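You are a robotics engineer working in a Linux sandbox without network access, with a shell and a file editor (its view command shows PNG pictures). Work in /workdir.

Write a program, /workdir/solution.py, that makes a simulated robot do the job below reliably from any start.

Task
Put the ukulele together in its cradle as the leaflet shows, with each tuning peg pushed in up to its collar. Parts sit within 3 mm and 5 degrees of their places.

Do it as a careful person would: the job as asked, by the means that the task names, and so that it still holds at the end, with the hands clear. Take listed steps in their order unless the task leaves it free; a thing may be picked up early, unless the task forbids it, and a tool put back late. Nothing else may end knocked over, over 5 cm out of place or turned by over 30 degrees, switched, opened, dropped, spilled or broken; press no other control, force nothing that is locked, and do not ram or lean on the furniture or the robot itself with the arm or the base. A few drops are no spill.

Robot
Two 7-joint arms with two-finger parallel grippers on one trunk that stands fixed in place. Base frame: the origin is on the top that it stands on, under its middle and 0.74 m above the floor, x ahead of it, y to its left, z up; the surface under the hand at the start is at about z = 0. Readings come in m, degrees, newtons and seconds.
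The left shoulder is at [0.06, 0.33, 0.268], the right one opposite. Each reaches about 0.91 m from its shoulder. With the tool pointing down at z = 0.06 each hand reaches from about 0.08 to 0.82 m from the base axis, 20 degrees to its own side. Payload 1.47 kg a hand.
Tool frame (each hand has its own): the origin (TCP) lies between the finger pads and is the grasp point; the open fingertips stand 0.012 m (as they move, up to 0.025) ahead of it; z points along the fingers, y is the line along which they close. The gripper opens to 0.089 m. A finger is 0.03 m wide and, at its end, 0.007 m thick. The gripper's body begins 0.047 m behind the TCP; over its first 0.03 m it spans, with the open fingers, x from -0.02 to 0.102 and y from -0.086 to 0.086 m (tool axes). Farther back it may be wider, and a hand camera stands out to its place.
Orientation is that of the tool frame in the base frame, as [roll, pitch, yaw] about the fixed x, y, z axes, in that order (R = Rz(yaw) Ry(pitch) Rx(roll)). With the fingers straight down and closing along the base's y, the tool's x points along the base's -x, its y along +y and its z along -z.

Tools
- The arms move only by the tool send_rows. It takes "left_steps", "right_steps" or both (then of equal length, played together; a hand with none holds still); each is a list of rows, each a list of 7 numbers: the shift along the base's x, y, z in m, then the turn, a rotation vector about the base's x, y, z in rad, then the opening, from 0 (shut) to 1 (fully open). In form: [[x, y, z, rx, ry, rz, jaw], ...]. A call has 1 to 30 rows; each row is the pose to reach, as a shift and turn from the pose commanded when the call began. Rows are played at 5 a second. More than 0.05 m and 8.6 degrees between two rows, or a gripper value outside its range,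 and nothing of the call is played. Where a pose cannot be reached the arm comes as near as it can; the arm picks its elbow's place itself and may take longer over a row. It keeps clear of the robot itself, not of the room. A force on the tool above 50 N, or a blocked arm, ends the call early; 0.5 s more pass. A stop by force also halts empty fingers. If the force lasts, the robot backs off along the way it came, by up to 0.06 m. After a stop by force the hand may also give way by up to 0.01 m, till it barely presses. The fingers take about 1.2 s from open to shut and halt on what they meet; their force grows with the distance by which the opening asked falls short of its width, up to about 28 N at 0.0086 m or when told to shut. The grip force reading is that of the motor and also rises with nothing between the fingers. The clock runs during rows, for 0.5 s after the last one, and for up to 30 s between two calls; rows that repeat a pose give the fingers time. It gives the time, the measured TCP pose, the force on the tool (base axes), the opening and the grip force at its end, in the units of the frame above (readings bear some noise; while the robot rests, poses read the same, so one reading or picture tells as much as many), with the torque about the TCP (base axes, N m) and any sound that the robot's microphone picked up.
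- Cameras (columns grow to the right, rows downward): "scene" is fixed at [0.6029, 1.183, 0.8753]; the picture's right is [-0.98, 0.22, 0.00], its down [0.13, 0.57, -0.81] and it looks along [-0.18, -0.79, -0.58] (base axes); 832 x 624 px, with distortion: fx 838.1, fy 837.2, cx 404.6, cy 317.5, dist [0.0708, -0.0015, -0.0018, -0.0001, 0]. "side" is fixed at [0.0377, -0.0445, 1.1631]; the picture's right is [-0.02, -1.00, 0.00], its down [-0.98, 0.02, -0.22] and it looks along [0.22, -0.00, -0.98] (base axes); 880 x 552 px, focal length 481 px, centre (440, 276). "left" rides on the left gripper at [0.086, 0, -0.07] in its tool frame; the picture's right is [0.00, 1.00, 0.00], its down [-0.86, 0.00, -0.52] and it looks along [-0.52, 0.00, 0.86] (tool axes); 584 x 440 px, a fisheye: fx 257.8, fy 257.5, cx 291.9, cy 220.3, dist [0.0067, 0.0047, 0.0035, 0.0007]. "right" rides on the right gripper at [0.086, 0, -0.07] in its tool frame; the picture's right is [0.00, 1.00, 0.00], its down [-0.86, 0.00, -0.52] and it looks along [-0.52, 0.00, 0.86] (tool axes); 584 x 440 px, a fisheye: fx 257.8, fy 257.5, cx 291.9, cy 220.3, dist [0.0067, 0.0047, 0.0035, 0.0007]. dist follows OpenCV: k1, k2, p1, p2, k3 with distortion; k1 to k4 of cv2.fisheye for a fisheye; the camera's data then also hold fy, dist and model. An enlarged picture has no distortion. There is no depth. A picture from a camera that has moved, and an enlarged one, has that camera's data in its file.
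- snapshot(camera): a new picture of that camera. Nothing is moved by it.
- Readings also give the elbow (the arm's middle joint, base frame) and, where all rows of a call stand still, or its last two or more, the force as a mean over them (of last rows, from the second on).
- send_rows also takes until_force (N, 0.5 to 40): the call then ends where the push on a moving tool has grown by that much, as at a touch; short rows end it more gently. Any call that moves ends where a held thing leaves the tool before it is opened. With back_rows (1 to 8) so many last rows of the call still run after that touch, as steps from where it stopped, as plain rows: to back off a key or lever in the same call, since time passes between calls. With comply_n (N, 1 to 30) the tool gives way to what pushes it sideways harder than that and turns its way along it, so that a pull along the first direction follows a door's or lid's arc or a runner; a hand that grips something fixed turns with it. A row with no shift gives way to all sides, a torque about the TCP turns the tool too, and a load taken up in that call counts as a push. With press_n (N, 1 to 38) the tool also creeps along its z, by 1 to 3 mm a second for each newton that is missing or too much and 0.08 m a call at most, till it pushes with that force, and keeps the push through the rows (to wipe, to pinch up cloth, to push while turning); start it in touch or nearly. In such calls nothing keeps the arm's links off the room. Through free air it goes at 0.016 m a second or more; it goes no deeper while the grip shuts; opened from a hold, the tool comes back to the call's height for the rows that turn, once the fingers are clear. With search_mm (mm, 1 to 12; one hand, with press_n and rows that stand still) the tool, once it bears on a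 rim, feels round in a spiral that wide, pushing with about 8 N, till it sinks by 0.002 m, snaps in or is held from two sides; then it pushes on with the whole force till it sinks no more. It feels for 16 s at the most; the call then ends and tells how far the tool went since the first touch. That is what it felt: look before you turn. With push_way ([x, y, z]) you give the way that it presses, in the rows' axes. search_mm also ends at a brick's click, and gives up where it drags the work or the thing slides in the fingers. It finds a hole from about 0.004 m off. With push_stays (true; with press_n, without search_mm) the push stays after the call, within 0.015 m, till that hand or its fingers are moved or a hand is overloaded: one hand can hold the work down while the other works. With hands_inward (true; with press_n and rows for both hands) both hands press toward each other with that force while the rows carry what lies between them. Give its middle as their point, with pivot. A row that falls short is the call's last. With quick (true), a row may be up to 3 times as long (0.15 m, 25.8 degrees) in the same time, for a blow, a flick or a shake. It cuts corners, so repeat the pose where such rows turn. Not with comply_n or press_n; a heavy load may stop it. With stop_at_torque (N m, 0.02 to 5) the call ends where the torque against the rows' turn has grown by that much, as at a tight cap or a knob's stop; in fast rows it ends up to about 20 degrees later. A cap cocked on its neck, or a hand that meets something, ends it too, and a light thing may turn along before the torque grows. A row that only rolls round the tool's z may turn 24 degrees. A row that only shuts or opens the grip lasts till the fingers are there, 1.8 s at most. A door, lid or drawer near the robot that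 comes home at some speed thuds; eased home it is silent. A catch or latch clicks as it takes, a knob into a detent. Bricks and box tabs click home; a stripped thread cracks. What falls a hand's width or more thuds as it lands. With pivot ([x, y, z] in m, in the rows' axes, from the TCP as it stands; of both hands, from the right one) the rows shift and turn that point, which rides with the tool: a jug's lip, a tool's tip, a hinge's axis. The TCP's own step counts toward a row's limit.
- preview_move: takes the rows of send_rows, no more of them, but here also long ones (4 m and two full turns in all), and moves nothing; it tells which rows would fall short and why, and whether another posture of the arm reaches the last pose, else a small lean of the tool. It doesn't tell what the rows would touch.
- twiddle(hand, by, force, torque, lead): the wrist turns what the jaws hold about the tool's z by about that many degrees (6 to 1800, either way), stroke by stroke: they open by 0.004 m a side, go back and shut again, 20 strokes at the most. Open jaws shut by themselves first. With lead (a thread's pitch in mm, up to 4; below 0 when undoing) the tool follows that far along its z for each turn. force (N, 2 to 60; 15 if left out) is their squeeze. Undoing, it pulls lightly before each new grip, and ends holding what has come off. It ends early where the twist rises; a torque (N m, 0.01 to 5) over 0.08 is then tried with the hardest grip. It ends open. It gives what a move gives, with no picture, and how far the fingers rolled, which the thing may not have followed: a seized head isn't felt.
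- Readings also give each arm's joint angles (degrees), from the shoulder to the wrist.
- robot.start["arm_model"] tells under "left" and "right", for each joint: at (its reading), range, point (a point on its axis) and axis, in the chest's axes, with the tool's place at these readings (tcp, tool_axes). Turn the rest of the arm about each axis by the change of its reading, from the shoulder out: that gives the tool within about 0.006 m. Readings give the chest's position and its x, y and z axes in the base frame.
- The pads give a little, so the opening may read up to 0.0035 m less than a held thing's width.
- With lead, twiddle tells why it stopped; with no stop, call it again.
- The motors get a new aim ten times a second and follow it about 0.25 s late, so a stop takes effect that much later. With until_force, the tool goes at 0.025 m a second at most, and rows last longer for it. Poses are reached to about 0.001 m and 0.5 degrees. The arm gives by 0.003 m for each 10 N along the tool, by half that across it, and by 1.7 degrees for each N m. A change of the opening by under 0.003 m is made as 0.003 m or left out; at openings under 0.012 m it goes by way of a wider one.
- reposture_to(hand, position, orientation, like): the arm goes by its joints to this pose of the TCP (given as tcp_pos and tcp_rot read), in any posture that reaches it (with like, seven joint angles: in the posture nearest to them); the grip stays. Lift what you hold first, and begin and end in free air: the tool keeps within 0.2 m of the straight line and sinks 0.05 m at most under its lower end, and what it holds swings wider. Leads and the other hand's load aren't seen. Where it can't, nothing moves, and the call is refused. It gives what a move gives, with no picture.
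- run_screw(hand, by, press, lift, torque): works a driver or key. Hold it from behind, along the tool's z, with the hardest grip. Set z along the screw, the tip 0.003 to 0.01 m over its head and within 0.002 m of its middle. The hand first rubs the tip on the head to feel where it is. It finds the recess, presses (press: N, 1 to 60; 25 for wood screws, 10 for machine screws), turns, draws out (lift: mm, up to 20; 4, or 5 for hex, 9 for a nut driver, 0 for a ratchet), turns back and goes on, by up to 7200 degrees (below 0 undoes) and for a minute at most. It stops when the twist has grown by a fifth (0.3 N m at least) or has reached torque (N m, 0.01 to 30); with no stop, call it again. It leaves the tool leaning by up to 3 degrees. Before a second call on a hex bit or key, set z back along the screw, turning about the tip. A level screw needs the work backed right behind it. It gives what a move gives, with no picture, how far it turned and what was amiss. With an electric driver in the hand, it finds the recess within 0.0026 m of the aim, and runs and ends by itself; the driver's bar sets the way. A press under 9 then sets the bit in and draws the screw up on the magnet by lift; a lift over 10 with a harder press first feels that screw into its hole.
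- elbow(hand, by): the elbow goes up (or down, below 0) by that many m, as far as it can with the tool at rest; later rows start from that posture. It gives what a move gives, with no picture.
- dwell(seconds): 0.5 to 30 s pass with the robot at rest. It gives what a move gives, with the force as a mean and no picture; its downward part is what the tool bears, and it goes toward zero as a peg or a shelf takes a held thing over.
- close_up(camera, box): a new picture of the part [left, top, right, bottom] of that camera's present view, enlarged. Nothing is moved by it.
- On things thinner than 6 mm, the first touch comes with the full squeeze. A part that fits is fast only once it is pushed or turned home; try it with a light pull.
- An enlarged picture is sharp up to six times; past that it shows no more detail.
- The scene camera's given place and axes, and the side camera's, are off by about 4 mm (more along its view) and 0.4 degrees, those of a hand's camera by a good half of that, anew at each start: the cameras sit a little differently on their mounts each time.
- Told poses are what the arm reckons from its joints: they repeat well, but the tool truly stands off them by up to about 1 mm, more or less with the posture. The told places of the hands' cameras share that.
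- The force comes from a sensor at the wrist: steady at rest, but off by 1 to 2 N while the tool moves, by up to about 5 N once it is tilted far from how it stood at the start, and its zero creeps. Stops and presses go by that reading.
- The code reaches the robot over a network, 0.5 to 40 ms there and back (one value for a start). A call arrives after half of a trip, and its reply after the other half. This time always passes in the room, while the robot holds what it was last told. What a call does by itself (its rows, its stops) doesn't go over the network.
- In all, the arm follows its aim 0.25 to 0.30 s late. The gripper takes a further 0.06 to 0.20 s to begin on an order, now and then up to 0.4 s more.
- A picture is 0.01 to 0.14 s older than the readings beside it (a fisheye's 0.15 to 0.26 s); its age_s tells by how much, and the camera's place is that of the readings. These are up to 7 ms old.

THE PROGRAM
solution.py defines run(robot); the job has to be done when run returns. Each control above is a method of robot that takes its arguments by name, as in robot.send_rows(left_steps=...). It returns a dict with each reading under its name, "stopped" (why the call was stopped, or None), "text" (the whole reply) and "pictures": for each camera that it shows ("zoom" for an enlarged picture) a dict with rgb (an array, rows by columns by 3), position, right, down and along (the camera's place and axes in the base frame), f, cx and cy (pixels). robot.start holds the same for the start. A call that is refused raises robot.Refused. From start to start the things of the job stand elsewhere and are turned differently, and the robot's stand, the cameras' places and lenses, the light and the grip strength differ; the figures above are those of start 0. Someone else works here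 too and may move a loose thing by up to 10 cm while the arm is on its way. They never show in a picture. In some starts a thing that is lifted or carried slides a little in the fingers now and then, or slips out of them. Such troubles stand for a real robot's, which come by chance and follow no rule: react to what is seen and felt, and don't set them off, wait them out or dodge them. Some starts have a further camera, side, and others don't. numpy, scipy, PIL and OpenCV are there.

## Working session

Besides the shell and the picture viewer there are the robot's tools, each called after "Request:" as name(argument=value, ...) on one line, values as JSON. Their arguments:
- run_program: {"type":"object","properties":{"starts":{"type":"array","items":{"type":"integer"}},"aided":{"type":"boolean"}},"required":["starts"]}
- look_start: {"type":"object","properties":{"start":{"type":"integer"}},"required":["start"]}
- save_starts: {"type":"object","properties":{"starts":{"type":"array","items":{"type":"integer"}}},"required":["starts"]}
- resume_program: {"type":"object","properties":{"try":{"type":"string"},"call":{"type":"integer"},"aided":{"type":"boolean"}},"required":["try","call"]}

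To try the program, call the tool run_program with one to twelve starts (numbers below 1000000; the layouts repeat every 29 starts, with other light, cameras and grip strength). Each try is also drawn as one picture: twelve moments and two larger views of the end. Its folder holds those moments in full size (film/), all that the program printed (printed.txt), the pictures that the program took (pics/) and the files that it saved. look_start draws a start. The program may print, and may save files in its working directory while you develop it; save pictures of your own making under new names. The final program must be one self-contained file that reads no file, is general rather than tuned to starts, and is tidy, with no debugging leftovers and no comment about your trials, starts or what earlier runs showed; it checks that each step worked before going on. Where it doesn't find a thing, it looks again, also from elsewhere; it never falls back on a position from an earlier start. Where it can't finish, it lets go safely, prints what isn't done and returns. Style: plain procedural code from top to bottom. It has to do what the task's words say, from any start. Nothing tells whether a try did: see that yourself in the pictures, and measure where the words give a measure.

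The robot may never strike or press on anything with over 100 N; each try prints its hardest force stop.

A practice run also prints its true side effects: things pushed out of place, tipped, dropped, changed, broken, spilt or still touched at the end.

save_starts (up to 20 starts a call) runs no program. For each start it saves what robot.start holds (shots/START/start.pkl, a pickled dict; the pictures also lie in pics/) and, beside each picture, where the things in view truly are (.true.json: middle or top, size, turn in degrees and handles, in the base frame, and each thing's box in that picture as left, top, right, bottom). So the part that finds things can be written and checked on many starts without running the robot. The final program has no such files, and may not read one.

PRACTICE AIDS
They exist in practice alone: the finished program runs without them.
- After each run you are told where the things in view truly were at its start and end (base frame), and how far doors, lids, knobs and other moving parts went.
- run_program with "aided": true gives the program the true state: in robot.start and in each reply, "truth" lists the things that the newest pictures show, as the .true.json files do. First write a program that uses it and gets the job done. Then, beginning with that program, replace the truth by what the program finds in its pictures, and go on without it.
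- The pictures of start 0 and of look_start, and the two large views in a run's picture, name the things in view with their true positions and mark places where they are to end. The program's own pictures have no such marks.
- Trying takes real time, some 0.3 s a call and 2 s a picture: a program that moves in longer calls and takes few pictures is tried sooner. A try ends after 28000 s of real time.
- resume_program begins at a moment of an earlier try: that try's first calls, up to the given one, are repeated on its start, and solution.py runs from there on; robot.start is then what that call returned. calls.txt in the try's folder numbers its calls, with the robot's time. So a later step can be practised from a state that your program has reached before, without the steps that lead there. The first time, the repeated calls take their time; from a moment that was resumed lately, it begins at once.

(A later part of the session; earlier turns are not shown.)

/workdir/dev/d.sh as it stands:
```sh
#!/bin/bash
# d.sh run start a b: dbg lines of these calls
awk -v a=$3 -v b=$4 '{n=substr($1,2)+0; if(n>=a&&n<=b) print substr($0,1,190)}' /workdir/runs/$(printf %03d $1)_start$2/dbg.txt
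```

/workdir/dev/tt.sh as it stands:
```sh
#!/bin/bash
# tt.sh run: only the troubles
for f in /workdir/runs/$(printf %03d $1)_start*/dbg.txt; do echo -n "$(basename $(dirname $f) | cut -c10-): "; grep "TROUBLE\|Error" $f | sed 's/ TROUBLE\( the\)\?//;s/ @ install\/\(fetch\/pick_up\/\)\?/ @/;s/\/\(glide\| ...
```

```bash
cd /workdir/dev; ./tt.sh 35; grep "examined rosette" ../runs/035_*/dbg.txt | cut -c1-220
```

```text
249: 
256: 
260: 
261: [204] neck slipped out of the fingers @install/bring_to_seat/step_aside/travel/fly;[413] bridge slipped out of the fingers @install/bring_to_seat/step_aside/travel/fly/swing;[934] peg slipped out of the fingers @install/bring_to_seat/step_aside/travel/fly/swing;
262: 3x[1253] no grip brings the peg to its seat @install/fetch;
269: [605] peg slipped out of the fingers @install/fetch/pick_up/grasp/move;[912] right arm cannot reach @install/fetch/set_down/travel;[941] peg slipped out of the fingers @install/fetch/set_down/travel/move;
271: [1076] peg slipped out of the fingers @install/bring_to_seat/step_aside/travel/fly/swing;[1119] peg is not where it was seen @install/fetch/pick_up/inspect/locate;[1155] peg slipped out of the fingers @install/fetch/set_down/travel/fly;
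277: [194] fingers met something beside the brace @install/fetch/pick_up/grasp/close_on/shut_on;[367] string guide is nowhere to be seen @ put_aside/find_again;[514] soundboard slipped out of the fingers @install/fetch/set_down/travel/fly;[555] soundboard slipped out of the fingers @install/bring_to_seat/step_aside/travel/fly/swing;[865] fretboard slipped out of the fingers @install/bring_to_seat/step_aside/travel/fly;
../runs/035_start249/dbg.txt:[433] examined rosette True -0.16 [-0.15 -0.22 -0.55 -0.26 -1.15 0.03]
../runs/035_start249/dbg.txt:[1140] examined rosette True -0.52 [-0.33 0.04 -0.57 -0.13 -0.06 0.85]
../runs/035_start256/dbg.txt:[530] examined rosette True -0.16 [-0.18 0.02 -0.46 0.42 -0.63 -0.04]
../runs/035_start256/dbg.txt:[1264] examined rosette True -0.44 [-0.15 0.03 -0.54 0.24 -0.14 0.75]
../runs/035_start260/dbg.txt:[439] examined rosette True -0.37 [-0.39 0.35 -0.47 -0.33 -0.03 0.43]
../runs/035_start260/dbg.txt:[1115] examined rosette True -0.25 [-0.42 0.33 -0.42 -0.33 0.27 0.15]
../runs/035_start261/dbg.txt:[574] examined rosette False -0.4 [0.13 0.34 -0.45 -0.05 -0.13 0.21]
../runs/035_start261/dbg.txt:[657] examined rosette True -0.33 [-0.29 0.05 -0.44 -0.2 -0.21 -0.23]
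../runs/035_start261/dbg.txt:[1497] examined rosette True -0.22 [-0.3 -0.01 -0.36 -0.16 -0.33 -0.53]
../runs/035_start262/dbg.txt:[552] examined rosette True -0.5 [-0.3 0.51 -0.58 -0.24 0.05 0.23]
../runs/035_start262/dbg.txt:[1820] examined rosette True -0.26 [-0.29 0.23 -0.56 0.67 0.4 0.83]
../runs/035_start262/dbg.txt:[1885] examined rosette True -0.35 [-0.28 0.36 -0.39 0.03 -0.14 0.75]
../runs/035_start269/dbg.txt:[504] examined rosette True -0.27 [-0.02 -0.09 -0.36 0.25 0.07 -0.54]
../runs/035_start269/dbg.txt:[1552] examined rosette True -0.49 [0.06 -0.07 -0.52 0.09 -0.05 -0.9]
../runs/035_start271/dbg.txt:[535] examined rosette True -0.28 [-0.41 -0.55 -0.59 0.9 -0.21 0.29]
../runs/035_start271/dbg.txt:[1416] examined rosette True -0.29 [-0.36 -0.56 -0.62 0.96 0.23 0.01]
../runs/035_start277/dbg.txt:[801] examined rosette True -0.38 [0.37 -0.37 -0.46 -0.02 0.26 -0.47]
../runs/035_start277/dbg.txt:[1555] examined rosette True -0.27 [0.38 -0.47 -0.45 0.36 -0.28 -0.27]
```

```bash
cd /workdir/dev; cat ../runs/035_start262/printed.txt | tail -30; ./d.sh 35 262 1150 1500 | cut -c1-200 | head -100
```

```text
The ukulele is assembled.
[1153] SAYS stopped in row 22 (right hand): touch
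[1155] plan peg left True 6.59 1.0 21 30.0 [-25.6 0.0 22.77][180.0 15.0 180.0] [-7.0 20.0 7.0 126.0 7.0 47.0 24.0]
[1168] resting [0.72]
[1168] locate peg 0.72 [460.03 298.98 6.04][-1.0 -3.32 -150.99] moved [1.14 3.71]
[1168] plan peg left detour 3.16 0.6 21 30.0 [-14.5 0.0 21.93][180.0 0.0 180.0] [-2.0 14.0 5.0 138.0 -0.0 32.0 32.0]
[1173] grasped 20.9 21 [-0.1 -0.8 1.9]
[1175] held 0.86 [2.23 1.0 0.15 -1.06 0.78 0.01]
[1180] SAYS stopped in row 23 (left hand): touch
[1182] plan peg right True 5.26 1.0 21 30.0 [-25.6 0.0 22.77][180.0 15.0 180.0] [50.0 57.0 7.0 68.0 5.0 43.0 140.0]
[1194] resting [0.76]
[1194] locate peg 0.76 [461.64 301.2 6.02][-1.34 -3.18 90.01] moved [1.08 3.45]
[1194] plan peg left detour 3.72 0.35 21 30.0 [-19.5 0.0 21.93][180.0 0.0 -0.0] [10.0 10.0 -2.0 144.0 -7.0 25.0 104.0]
[1206] resting [0.79]
[1206] locate peg 0.79 [461.82 300.46 5.83][1.29 -2.58 89.8] moved [0.78 2.69]
[1206] plan peg left detour 2.91 0.35 21 30.0 [-19.5 0.0 21.93][180.0 0.0 -0.0] [14.0 12.0 -6.0 141.0 -2.0 29.0 100.0]
[1211] grasped 20.9 21 [-0.9 -0.9 -0.1]
[1213] held 0.82 [0.66 0.91 -0.47 -0.75 0.65 0.05]
[1215] SAYS stopped in row 24 (left hand): touch
[1217] plan peg right True 5.22 1.0 21 30.0 [-25.6 0.0 22.77][180.0 15.0 180.0] [50.0 57.0 7.0 69.0 5.0 42.0 140.0]
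[1230] resting [0.81]
[1230] locate peg 0.81 [459.01 299.21 5.86][0.25 -2.33 90.32] moved [2.12 2.0]
[1230] plan peg left detour 3.32 0.25 21 30.0 [-14.5 -0.0 20.93][180.0 0.0 -0.0] [14.0 11.0 -6.0 143.0 -2.0 27.0 100.0]
[1242] resting [0.84]
[1242] locate peg 0.84 [459.78 300.54 6.11][0.05 -3.07 90.16] moved [1.55 0.79]
[1242] plan peg left detour 3.09 0.0 21 30.0 [-19.5 0.0 20.93][180.0 0.0 -0.0] [8.0 11.0 0.0 143.0 -7.0 27.0 104.0]
[1247] grasped 20.9 21 [-0.7 -1.1 -0.1]
[1249] held 0.84 [-0.25 0.87 0.38 -0.14 0.1 0.03]
[1251] SAYS stopped in row 23 (left hand): touch
[1253] TROUBLE no grip brings the peg to its seat @ install/install/fetch
[1257] plan peg right True 5.25 1.0 21 30.0 [-25.6 0.0 22.77][180.0 15.0 180.0] [50.0 57.0 7.0 69.0 5.0 42.0 140.0]
[1265] resting [0.73]
[1265] locate peg 0.73 [459.87 300.1 5.83][0.15 -2.48 90.32] moved [0.96 2.24]
[1265] plan peg left detour 3.36 0.25 21 30.0 [-14.5 -0.0 20.93][180.0 0.0 -0.0] [15.0 11.0 -7.0 143.0 -2.0 27.0 100.0]
[1277] resting [0.84]
[1277] locate peg 0.84 [460.74 300.74 6.58][0.06 -3.31 89.8] moved [1.32 0.98]
[1277] plan peg left detour 3.02 0.0 21 30.0 [-19.5 0.0 20.93][180.0 0.0 -0.0] [8.0 11.0 -0.0 142.0 -7.0 27.0 104.0]
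[1282] grasped 20.9 21 [-1.0 -1.1 0.3]
[1284] held 0.84 [0.02 1.32 0.66 -0.16 -0.11 0.27]
[1286] SAYS stopped in row 23 (left hand): touch
[1288] plan peg right True 5.23 1.0 21 30.0 [-25.6 0.0 22.77][180.0 15.0 180.0] [50.0 57.0 7.0 68.0 5.0 43.0 140.0]
[1300] resting [0.76]
[1300] locate peg 0.76 [459.74 299.41 5.82][0.17 -2.28 90.45] moved [1.83 2.16]
[1300] plan peg left detour 3.31 0.25 21 30.0 [-14.5 -0.0 20.93][180.0 0.0 -0.0] [14.0 11.0 -6.0 143.0 -2.0 27.0 100.0]
[1312] resting [0.8]
[1312] locate peg 0.8 [460.55 300.45 6.68][-1.87 -3.31 89.92] moved [1.57 2.37]
[1312] plan peg right True 5.93 1.56 21 30.0 [-29.5 0.0 21.93][180.0 0.0 180.0] [59.0 64.0 -6.0 52.0 6.0 60.0 144.0]
[1325] resting [0.83]
[1325] locate peg 0.83 [459.79 298.96 6.17][0.55 -2.36 90.39] moved [1.75 2.66]
[1325] plan peg left detour 3.26 0.25 21 30.0 [-14.5 -0.0 20.93][180.0 0.0 -0.0] [14.0 11.0 -6.0 142.0 -2.0 28.0 100.0]
[1338] resting [0.83]
[1338] locate peg 0.83 [460.56 300.22 6.34][-0.12 -3.28 90.19] moved [1.49 1.16]
[1338] plan peg left detour 2.99 0.0 21 30.0 [-19.5 0.0 20.93][180.0 0.0 -0.0] [10.0 11.0 -2.0 143.0 -6.0 27.0 104.0]
[1343] grasped 20.9 21 [-0.6 -0.8 0.1]
[1345] held 0.83 [0.11 0.69 0.31 -0.18 -0.37 -0.01]
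[1347] SAYS stopped in row 23 (left hand): touch
[1349] plan peg right True 5.24 1.0 21 30.0 [-25.6 0.0 22.77][180.0 15.0 180.0] [50.0 57.0 7.0 69.0 5.0 42.0 140.0]
[1362] resting [0.82]
[1362] locate peg 0.82 [459.49 299.48 5.85][0.04 -2.95 89.86] moved [0.95 2.85]
[1362] plan peg left detour 3.5 0.25 21 30.0 [-14.5 -0.0 20.93][180.0 0.0 -0.0] [4.0 11.0 4.0 143.0 -8.0 27.0 104.0]
[1374] resting [0.83]
[1374] locate peg 0.83 [460.13 300.28 6.36][-0.22 -3.1 89.87] moved [1.15 0.3]
[1374] plan peg left detour 3.1 0.25 21 30.0 [-14.5 -0.0 20.93][180.0 0.0 -0.0] [5.0 11.0 2.0 143.0 -8.0 27.0 104.0]
[1379] grasped 21.1 21 [-1.2 -1.1 0.0]
[1381] held 0.86 [0.37 1.31 0.16 0.16 -0.05 0.49]
[1383] SAYS stopped in row 23 (left hand): touch
[1385] plan peg right True 5.14 1.0 21 30.0 [-25.6 0.0 22.77][180.0 15.0 180.0] [51.0 57.0 6.0 68.0 5.0 43.0 140.0]
[1397] resting [0.82]
[1397] locate peg 0.82 [459.75 299.66 5.94][-0.13 -3.31 90.15] moved [1.36 3.47]
[1397] plan peg left detour 3.53 0.35 21 30.0 [-19.5 0.0 21.93][180.0 0.0 -0.0] [11.0 11.0 -2.0 143.0 -6.0 27.0 104.0]
[1409] resting [0.81]
[1409] locate peg 0.81 [459.96 299.74 5.84][0.03 -2.74 90.15] moved [0.25 0.59]
[1409] plan peg left detour 3.05 0.25 21 30.0 [-14.5 -0.0 20.93][180.0 0.0 -0.0] [16.0 11.0 -9.0 143.0 -2.0 27.0 100.0]
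[1414] grasped 20.9 21 [-1.0 -0.9 0.1]
[1416] held 0.85 [0.15 1.16 -0.16 0.1 0.27 0.04]
[1418] SAYS stopped in row 24 (left hand): touch
[1420] TROUBLE no grip brings the peg to its seat @ install/install/fetch
[1424] plan peg right True 5.22 1.0 21 30.0 [-25.6 0.0 22.77][180.0 15.0 180.0] [51.0 57.0 6.0 68.0 5.0 43.0 140.0]
[1433] resting [0.77]
[1433] locate peg 0.77 [460.0 298.8 5.82][-0.11 -2.09 89.96] moved [1.57 2.21]
[1433] plan peg left detour 3.21 0.25 21 30.0 [-14.5 -0.0 20.93][180.0 0.0 -0.0] [11.0 11.0 -4.0 143.0 -3.0 26.0 100.0]
[1445] resting [0.85]
[1445] locate peg 0.85 [460.51 299.73 5.85][0.1 -2.85 89.72] moved [1.06 0.82]
[1445] plan peg left detour 2.99 0.25 21 30.0 [-14.5 -0.0 20.93][180.0 0.0 -0.0] [16.0 11.0 -8.0 143.0 -3.0 27.0 100.0]
[1450] grasped 20.9 21 [-1.2 -1.1 -0.3]
[1452] held 0.84 [0.12 1.08 -0.23 0.12 0.33 0.33]
[1454] SAYS stopped in row 24 (left hand): touch
[1456] plan peg right True 5.2 1.0 21 30.0 [-25.6 0.0 22.77][180.0 15.0 180.0] [50.0 57.0 7.0 68.0 5.0 43.0 140.0]
[1469] resting [0.79]
[1469] locate peg 0.79 [459.45 299.38 5.81][0.54 -2.22 90.48] moved [1.54 2.18]
[1469] plan peg left detour 3.27 0.25 21 30.0 [-14.5 -0.0 20.93][180.0 0.0 -0.0] [13.0 11.0 -6.0 142.0 -2.0 27.0 100.0]
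[1481] resting [0.85]
[1481] locate peg 0.85 [460.17 300.09 5.85][0.2 -2.89 90.25] moved [1.02 0.79]
[1481] plan peg left detour 3.08 0.25 21 30.0 [-14.5 -0.0 20.93][180.0 0.0 -0.0] [4.0 11.0 3.0 142.0 -8.0 27.0 104.0]
[1486] grasped 20.9 21 [-1.2 -0.8 -0.4]
[1488] held 0.85 [0.35 0.97 -0.4 -0.05 -0.04 0.06]
[1490] SAYS stopped in row 23 (left hand): touch
[1492] plan peg right True 5.18 1.0 21 30.0 [-25.6 0.0 22.77][180.0 15.0 180.0] [50.0 57.0 7.0 68.0 5.0 43.0 140.0]
```

```bash
cd /workdir/dev; ./d.sh 35 261 520 660 | cut -c1-200 | head -80
```

```text
[527] resting [0.95 0.87]
[527] locate saddle 0.87 [94.2 87.18 16.06][-0.02 -0.0 151.64] moved [2.77 1.71]
[527] plan saddle right True 5.09 2.3 4 13.0 [5.0 -0.0 18.5][180.0 0.0 -0.0] [80.0 12.0 5.0 139.0 -2.0 29.0 -64.0]
[532] grasped 3.9 4 [0.3 -0.4 0.6]
[534] held 0.92 [0.16 0.11 0.44 -0.05 1.41 0.05]
[540] sight 1 [0.71 0.95] host [-1.42 1.24 -1.16 -0.09 -0.09 -0.1] part [0.24 0.38 -0.3 0.35 0.62 0.21]
[546] sight 2 [0.58 0.7 0.91] host [1.1 -0.67 0.59 0.24 0.26 0.58] part [-2.09 0.33 -1.69 -0.45 -0.4 0.46]
[549] sight 2 [0.68 0.68 0.89] host [-0.13 -0.16 0.15 0.01 0.0 -0.01] part [0.14 -0.3 -0.01 0.21 0.07 -0.15]
[551] fed 0.99 of 6 [-0.35 -0.02 0.98 -0.17 -0.05 -0.16]
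[553] sight 2 [0.63 0.63 0.85] host [0.05 0.12 -0.0 0.0 0.03 0.01] part [-0.07 -0.05 0.47 -0.51 -0.84 0.44]
[553] seen 1.74 [-0.48 -0.18 1.46 -0.67 -0.92 0.27]
[554] SAYS stopped in row 7 (right hand): touch
[554] fed 0.55 of 6 [-0.46 0.41 0.42 -0.17 -0.42 0.16]
[556] sight 2 [0.61 0.58 0.85] host [0.11 0.13 -0.04 -0.0 0.03 0.0] part [0.21 0.02 0.05 -0.19 -0.21 0.28]
[556] seen 0.72 [-0.37 0.29 0.51 -0.36 -0.66 0.44]
[560] sight 2 [0.64 0.64 0.88] host [0.11 -0.09 -0.05 0.01 0.01 -0.02] part [0.43 0.01 -0.28 0.39 0.87 -0.93]
[560] RESULT saddle 0.35 [-0.04 0.39 0.29 0.02 0.2 -0.47]
[574] sight 3 [0.84 0.18] host [0.23 0.87 0.25 0.05 0.15 0.01] part [-0.07 -0.72 -0.36 6.65 -1.14 0.02]
[574] examined rosette False -0.4 [0.13 0.34 -0.45 -0.05 -0.13 0.21]
[574] sight 3 [0.8 0.66] host [-0.01 0.04 -0.05 -0.02 -0.0 -0.01] part [-0.44 -0.33 0.28 -1.28 -0.17 -0.61]
[574] examined bridge True -0.24 [0.04 0.34 -0.32 -1.36 -0.15 0.38]
[574] sight 3 [0.65 0.88] host [-0.01 0.0 -0.04 -0.01 -0.03 0.02] part [-0.75 -0.88 0.46 -0.77 -0.24 -0.02]
[574] examined saddle True 0.51 [-0.33 -0.35 0.45 0.53 0.16 0.1]
[586] still there? 0.28 [7.03 6.95]
[586] found rosette [(0.82, [292.0, 163.0, 68.0]), (0.21, [451.0, 253.0, 70.0]), (0.16, [483.0, 251.0, 20.0])]
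[586] plan rosette right True 2.54 0.0 57.8 66.8 [0.0 0.0 15.24][180.0 0.0 180.0] [64.0 24.0 1.0 109.0 -2.0 47.0 140.0]
[594] resting [0.79]
[594] locate rosette 0.79 [291.32 163.26 73.01][0.12 -0.11 -6.39] moved [1.59 0.88]
[594] plan rosette right True 2.25 0.0 57.8 66.8 [0.0 0.0 15.24][180.0 0.0 180.0] [62.0 24.0 3.0 110.0 -2.0 46.0 140.0]
[599] grasped 57.6 57.8 [0.5 -0.4 0.7]
[604] grasped 57.3 57.8 [0.8 -0.2 0.6]
[609] grasped 57.9 57.8 [0.9 -0.7 0.9]
[614] grasped 56.7 57.8 [1.0 -0.2 0.2]
[616] held 0.93 [-0.27 0.33 -0.36 0.04 0.23 0.0]
[621] sight 1 [0.91 0.92] host [-0.79 -0.4 -0.2 0.04 -0.04 0.07] part [0.5 0.41 0.08 -0.04 0.09 0.01]
[627] sight 2 [0.83 0.92] host [-0.08 0.13 -0.5 -0.01 0.06 0.0] part [0.04 0.18 0.09 0.03 -0.12 -0.01]
[630] sight 2 [0.81 0.93] host [-0.05 0.2 -0.0 0.01 0.04 0.02] part [0.11 0.02 -0.01 0.02 0.08 -0.01]
[633] sight 2 [0.84 0.93] host [-0.28 -0.04 0.02 -0.0 0.01 0.0] part [-0.57 0.0 0.1 -0.03 -0.1 0.02]
[639] centred 6 [-0.02 -0.07 6.1 -0.09 -0.05 -0.02]
[643] sight 2 [0.77 0.94] host [0.4 -0.05 -0.19 0.0 0.0 0.02] part [0.6 -0.0 -0.76 0.13 -0.09 0.02]
[643] RESULT rosette -0.41 [-0.19 -0.02 -0.47 -0.07 0.13 -0.01]
[657] sight 3 [0.89 0.9] host [0.47 -0.08 0.61 0.0 -0.05 -0.02] part [0.55 -0.18 0.64 0.21 0.25 -0.23]
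[657] examined rosette True -0.33 [-0.29 0.05 -0.44 -0.2 -0.21 -0.23]
[657] sight 3 [0.88 0.68] host [-0.0 -0.02 0.0 0.01 -0.0 0.0] part [0.09 0.11 -0.24 -0.01 0.07 -0.03]
[657] examined bridge True -0.54 [0.13 0.47 -0.59 -1.39 -0.11 0.37]
[657] sight 3 [0.65 0.91] host [0.0 0.0 -0.0 0.0 0.0 0.0] part [0.09 0.12 -0.14 0.16 -0.01 -0.06]
[657] examined saddle True 0.59 [-0.34 -0.37 0.56 0.7 0.08 0.06]
[657] plan string guide left True 6.64 3.69 6 15.0 [-24.0 0.0 18.62][180.0 0.0 -0.0] [72.0 8.0 6.0 145.0 -5.0 27.0 -56.0]
```

```bash
cd /workdir; cat src/i_plan.py
```

```text
# ---------------------------------------------------------------- choosing a grip

FIRM_BITE, FINGER_LENGTH = 3.5, 38
MEETING_PLACE = 0.38, 0.0, 0.2
ALOFT = 0.15


def pinch(x, z, width, face, cover, handicap=0.0, ends=False, roll=0, lean=45, aside=15):
    """A place to pinch a part (mm, degrees) across its sides or its ends, from above once it has toppled by roll.

    Given are the half length and half height of the faces there, the least share of them
    that the fingers must cover, and how far the fingers may lean and stand aside.
    """
    return Record(pose=shift_mm(x, 0, z) @ turn("x", roll) @ turn("z", 90 * ends), width=width, face=face, cover=cover,
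                  handicap=handicap, makeshift=ends or handicap > 3.5, toppled=bool(roll),
                  lean=min(lean, 15) if roll else lean, aside=0 if roll else aside)


def bar_pinches(length, width):
    """A bar is best held by its sides; a pinch at one end leaves room for the other hand."""
    pinches = [pinch(0, -8, width, (18, 8), 0.2)]
    for x in both(19 if length < 60 else 30):
        pinches += [pinch(x, -8, width, (9, 8), 0.3, 1.2, aside=5), pinch(x, -8, width, (9, 8), 0.5, roll=180),
                    pinch(x, -8, 16, (9, width / 2), 0.7, roll=90)]
    return pinches + [pinch(0, -8, length, (width / 2, 8), 0.25, 1.5, ends=True, lean=90)] * (length < 60)


PINCHES = {
    "brace": bar_pinches(128, 10),
    "neck": [*(pinch(x, -5, 44.3 - 0.046 * x, (16, 5), 0.4, abs(x - 130) / 8) for x in (130, 105, 155)),
             pinch(208, -15.4, 56.1, (16, 9), 0.6, 4, lean=15, aside=0),
             pinch(208, -15.4, 56.1, (16, 9), 0.6, roll=180),
             *(pinch(208, -15.4, 18.2, (16, 28), 0.2, roll=roll) for roll in (90, 270))],
    "soundboard": [pinch(-51.65, 3.2, 62.2, (2, 3.2), 0.8, lean=0, aside=5),
                   pinch(91.5, -3, 56.5, (12, 3), 0.8, 2, ends=True, lean=0, aside=0),
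                   pinch(91.5, -1.3, 56.5, (12, 2), 0.6, ends=True, roll=180, lean=0)],
    "rosette": [pinch(0, -3, 57.8, (3, 3), 0.8, aside=5), pinch(0, -1.5, 57.8, (3, 1.5), 0.7, 3, lean=0, aside=0),
                pinch(0, -7.8, 44.5, (3, 2.2), 0.8, roll=180, lean=0)],
    "bridge": [*(pinch(x, -4.5, 24, (16, 4.5), 0.3, abs(x) / 14) for x in (0, 20, -20)),
               *(pinch(0, -4.5, 72, (12, 4.5), 0.4, 1.5, ends=True, roll=roll) for roll in (0, 180)),
               *(pinch(x, -4.5, 24, (12, 4.5), 0.4, roll=180) for x in both(24)),
               *(pinch(x, -4.5, 9, (12, 12), 0.3, roll=90) for x in both(24))],
    "saddle": bar_pinches(39, 4),
    "string guide": bar_pinches(36, 6),
    "fretboard": [*(pinch(x, -2.7, 40.7 - 0.048 * x, (16, 2.7), 0.5, abs(x) / 25) for x in (0, 30, -30, 60, -60)),
                  *(pinch(x, -2.7, 40.7 - 0.048 * x, (16, 2.7), 0.5, abs(x) / 20 - 2, roll=180)
                    for x in (40, -40, 75, -75))],
    "peg": [pinch(-19.5, 0, 21, (6, 4), 0.6, aside=10),
            pinch(-0.8, 0, 54.5, (3, 3), 0.6, 2, ends=True, lean=90, aside=12),
            pinch(-18.5, 0, 9.1, (6, 6.5), 0.4, roll=90)],
}


@functools.lru_cache(maxsize=None)
def grips_for(name):
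    """All ways to hold a part: the pose of the tool in the part's frame, the width, and how poor the hold is."""
    grips = []
    for each in PINCHES[name]:
        face = np.array(corners(np.linspace(*both(each.face[0]), 13), [0], np.linspace(*both(each.face[1]), 17)))
        leans, asides = range(-each.lean, each.lean + 1, 15), range(-each.aside, each.aside + 1, 5)
        for side, lean, aside in itertools.product((0, 180), leans, asides):
            axes = turn("z", side) @ turn("y", lean) @ POINTING_DOWN
            across, _, along = apply(inv(axes), face).T
            there = distance_to(KINDS[name].model, apply(each.pose, face * MM)) < each.width / 2 * MM
            for depth in np.linspace(along.min(), along.max(), 9)[2:] + 0.01:
                cover = np.mean(there & (np.abs(across - aside) < 15) & (along < depth))
                if cover > each.cover * there.mean() and depth - along.min() < FINGER_LENGTH:
                    tool = each.pose @ axes @ shift_mm(aside, 0, depth - fingertip(each.width))
                    cost = each.handicap + 3 * (1 - cover) + 0.006 * aside ** 2 + 0.02 * abs(aside)
                    cost += 3 * max(0, FIRM_BITE - depth + along.min()) ** 3
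                    grips.append(altered(each, tool=tool, cost=cost))
    return sorted(grips, key=lambda grip: grip.cost)


def obstacles_near(cell, thing, pose):
    """Points on everything that the gripper could meet as it comes down to the thing at the pose."""
    points = [apply(place, model.skin) for model, place in screens_for(cell, thing)]
    points += [apply(arm.tool, gripper_model(round(arm.opening)).skin) for arm in cell.arms if arm.load]
    points, top = np.vstack([cell.stand.skin, *points]), apply(pose, thing.kind.hull)[:, 2].max()
    away = outside_box(thing.kind, pose, points)
    roof = points[(away < 0.05) & (points[:, 2] > top + 0.01) & (points[:, 2] < SAFE_HEIGHT)]
    under = [roof - np.outer(share * (roof[:, 2] - top), UP) for share in (0.5, 1)]
    return np.vstack([points[away < 0.03], thinned(np.vstack([points[away < 0.2], *under]), 9 * MM)])


def crowding(cell, obstacles, tool, width, spare):
    """What it costs that things are near the gripper at this pose; infinite if it would touch one.

    The robot may refuse a pose in which the gripper, were it wide open, would come close to a pedestal.
    """
    gripper = gripper_model(width, spare)
    hull = apply(tool, gripper.hull)
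    floor = hull[:, 2].min() / MM
    if floor < 0.3 or hull[:, 0].max() > cell.far[0] - 0.01 or hull[:, 1].min() < cell.near[1] + 0.01:
        return np.inf
    near = obstacles[np.all((obstacles > hull.min(axis=0) - 0.01) & (obstacles < hull.max(axis=0) + 0.01), axis=1)]
    clear = distance_to(gripper, apply(inv(tool), near)).min(initial=1) / MM
    wide = cdist(apply(tool, gripper_model(FULL_OPENING).hull)[:, :2], [arm.shoulder[:2] for arm in cell.arms]).min()
    cost = 0.25 * max(0, 3 - clear) ** 2 + 0.03 * max(0, 10 - clear) + 0.15 * max(0, 3 - floor) + 7 * (wide < 0.064)
    return cost if clear > 0.6 else np.inf


def clutter(cell, tool, width, spare):
    """The share of the fingers' room that no picture shows to be empty."""
    spots = corners(np.linspace(-16, 16, 7), [side * (width / 2 + spare + out) for side in both(1) for out in (2, 8)],
                    [fingertip(width) - 2])
    return np.mean(~shown_bare(cell.views, apply(tool, np.array(spots) * MM)))


def tilt_of(tool):
    """How far the tool leans from pointing down; high above the table, it may lie level at no cost."""
    return max(0, np.arccos(np.clip(-tool[2, 2], -1, 1)) / DEG - 90 * (tool[2, 3] > ALOFT))


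def comfort(cell, arm, tool, lead_in=np.zeros(3)):
    """The best posture, as (cost, joints), for a tool pose that is reached from above and then along the lead-in.

    High above the table, it is reached along the fingers.
    """
    cost, joints = best_posture(cell, arm, tool)
    before, lead_in = joints, 0.09 * tool[:3, 2] if tool[2, 3] > ALOFT else lead_in
    for height in np.linspace(0, max(0.08, 0.145 - tool[2, 3]), 3)[0 if lead_in.any() else 1:]:
        if cost < np.inf:
            after, (strain, before) = before, best_posture(cell, arm, shift(*height * UP - lead_in) @ tool, before)
            cost = max(cost, strain) if strain < np.inf and bend_between(before, after) < 45 else np.inf
    return cost + 4 * balks_at(cell, arm, tool) + 0.4 * np.any(np.greater(gap(arm.tool, tool), (120, 20))), joints


def rough_comfort(cell, arm, tool, known):
    """The cost of a tool pose's best posture, remembered in known for all poses that are much the same."""
    key = arm.name, *np.round(tool[:3] * [8, 8, 8, 60]).ravel()
    if key not in known:
        known[key] = best_posture(cell, arm, tool)[0]
    return known[key]


def plan_grip(cell, thing, onward=lambda arm, grip, limit: (0, True), rocks=(0,)):
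    """The cheapest way to pick the thing up, or None; if it is narrow, the fingers may rock it by one of some angles.

    onward(arm, grip, limit) gives the cost and the particulars of what follows, if that costs less than limit.
    """
    obstacles, known, options = obstacles_near(cell, thing, thing.pose), {}, []
    twins = [rolled(thing.kind, np.eye(4), rock) @ twin for rock in rocks for twin in thing.kind.twins]
    grips = [grip for grip in grips_for(thing.name) if grip.width <= 16 or 0 in rocks]
    for twin, grip in itertools.product(twins, grips):
        tool = thing.pose @ twin @ grip.tool
        for arm in [arm for arm in cell.arms if not arm.load and tilt_of(tool) < 50]:
            cost = grip.cost + (tilt_of(tool) / 25) ** 2
            options.append((cost + rough_comfort(cell, arm, tool, known), cost, arm, grip, twin, tool))
    best = Record(cost=18, arm=None)
    for rough, cost, arm, grip, twin, tool in by_cost(options):
        if rough >= best.cost:
            break
        near, spare = min((crowding(cell, obstacles, tool, grip.width + 4, spare - 2) + handicap, spare)
                          for spare, handicap in ((4.5, 0), (2, 1)))
        rest, goal = onward(arm, grip, best.cost - rough - near) if rough + near < best.cost else (0, None)
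        if goal:
            strain, joints = comfort(cell, arm, tool)
            unseen = clutter(cell, tool, grip.width, spare) * (tool[2, 3] < SAFE_HEIGHT)
            cost += strain + near + rest + 2 * unseen ** 0.5
            if cost < best.cost:
                best = Record(cost=cost, arm=arm, grip=grip, twin=twin, tool=tool, joints=joints,
                              jaw=grip.width + 2 * spare, goal=goal)
    return best if best.arm else None


def to_places(cell, thing, places, seated=False):
    """An onward step for plan_grip: to bring the thing to one of the places, each (handicap, pose).

    To be seated it should not be hidden by the fingers, and a peg needs room for the other hand to back it.
    """
    known, goals, nearby, backings, backed = {}, {}, {}, {}, seated and thing.name == "peg"

    def goal_at(arm, grip, pose):
        spot, tool = tuple(np.round(apply(pose, thing.kind.middle), 2)), pose @ grip.tool
        if spot not in nearby:
            nearby[spot] = obstacles_near(cell, thing, pose)
        goal = Record(cost=crowding(cell, nearby[spot], tool, grip.width, 3), pose=pose, tool=tool, seated=seated)
        if goal.cost < np.inf:
            strain, goal.joints = comfort(cell, arm, tool, backed * 0.04 * way_in(thing))
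            goal.cost += strain
        if goal.cost < np.inf and backed:
            key = arm.name, *np.round(goal.joints / 5)
            if key not in backings:
                backings[key] = stance(cell, other_arm(cell, arm), far_faces(cell, thing), goal.joints, nearby[spot])[0]
            goal.cost += 0.55 * backings[key] - 0.8
        return goal

    def onward(arm, grip, limit):
        best = None
        for number, (handicap, pose) in enumerate(places):
            tilt, key = tilt_of(pose @ grip.tool), (arm.name, id(grip), number)
            cost = handicap + min((tilt / 15) ** 2, 3 + tilt / 45) + 5 * (seated and grip.makeshift)
            if tilt < 50 and cost < limit and cost + rough_comfort(cell, arm, pose @ grip.tool, known) < limit:
                if key not in goals:
                    goals[key] = goal_at(arm, grip, pose)
                if cost + goals[key].cost < limit:
                    limit, best = cost + goals[key].cost, goals[key]
        return limit, best

    return onward


def to_other_hand(cell, thing):
    """An onward step for plan_grip: to hold out a toppled thing, so that the other hand can take it from its top."""
    offers = {}
    for arm in cell.arms:
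        places = []
        for roll, heading in itertools.product((45, 90), np.arange(0, 360, 360 / max(2, len(thing.kind.twins)))):
            pose = shift(*MEETING_PLACE) @ turn("x", roll * np.sign(arm.shoulder[1])) @ turn("z", heading)
            taking = min(best_posture(cell, other_arm(cell, arm), pose @ side @ POINTING_DOWN)[0] for side in TWO_WAYS)
            places.append((taking / 3, pose @ shift(*-thing.kind.middle)))
        offers[arm.name] = to_places(cell, thing, places)
    return lambda arm, grip, limit: offers[arm.name](arm, grip, limit) if grip.toppled else (limit, None)


def seats_of(thing, above=0):
    host = thing.host.pose if thing.host.fitted else final_pose(thing.host)
    return [(0, shift_mm(z=above) @ host @ thing.seat @ twin) for twin in thing.kind.twins]


def way_in(thing):
    return (thing.host.pose @ thing.seat)[:3, 0] if thing.name == "peg" else -UP


def seating_of(cell, thing):
    """The onward step that seats a thing, and for each arm the grip that does it best, as (cost, arm, grip)."""
    seating = Record(onward=to_places(cell, thing, seats_of(thing, thing.drop), seated=True), best=[])
    for arm in cell.arms:
        best = 14, arm, None
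        for grip in grips_for(thing.name):
            rest, goal = seating.onward(arm, grip, best[0] - grip.cost - 0.3)
            best = (grip.cost + rest, arm, grip) if goal else best
        seating.best += [best] if best[2] else []
    if not seating.best:
        raise RuntimeError(f"no arm can get at the seat of the {thing.name}")
    return seating


def free_places(cell, thing, grips):
    """Poses in which the thing would stand upright on bare table, away from all else, ready for one of the grips."""
    taken = [apply(pose, thinned(model.skin, 0.01)) for model, pose in screens_for(cell, thing)]
    taken += [apply(final_pose(part), thinned(part.kind.model.skin, 0.01)) for part in cell.parts]
    spots = cell.bare[np.all(np.round(cell.bare[:, :2] * 100) % 2 == 0, axis=1)]
    radius = thing.kind.size / 2 + 0.02
    bareness = KDTree(cell.bare).query_ball_point(spots, radius, return_length=True) / (np.pi * (radius * 100) ** 2)
    clear = KDTree(np.vstack(taken)[:, :2]).query(spots[:, :2])[0] - thing.kind.size / 2
    cost = np.maximum(0, np.c_[0.95 - bareness, 0.04 - clear, 0.16 - spots[:, 0]]) @ [30, 100, 30]
    places = []
    for _, arm, _ in 2 * grips:
        reach = norm(spots - arm.shoulder * [1, 1, 0])
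        best = np.argmin(cost + ((reach - 0.38) / 0.2) ** 2 + norm(spots - centre_of(thing)))
        for heading in range(0, 360, 30):
            pose = lying_flat(thing.kind, shift(*spots[best]) @ turn("z", heading) @ shift(*-thing.kind.middle))
            poses = [pose @ twin for twin in thing.kind.twins[:4]]
            onward = min(rest + comfort(cell, each, pose @ grip.tool)[0] if tilt_of(pose @ grip.tool) < 50 else np.inf
                         for pose in poses for rest, each, grip in grips)
            places += [(cost[best] + onward - cheapest(grips)[0], pose) for pose in poses]
        cost[norm(spots - spots[best]) < 0.08] = np.inf
    return places


def final_pose(thing):
    return final_pose(thing.host) @ thing.seat if thing.host else thing.home
```

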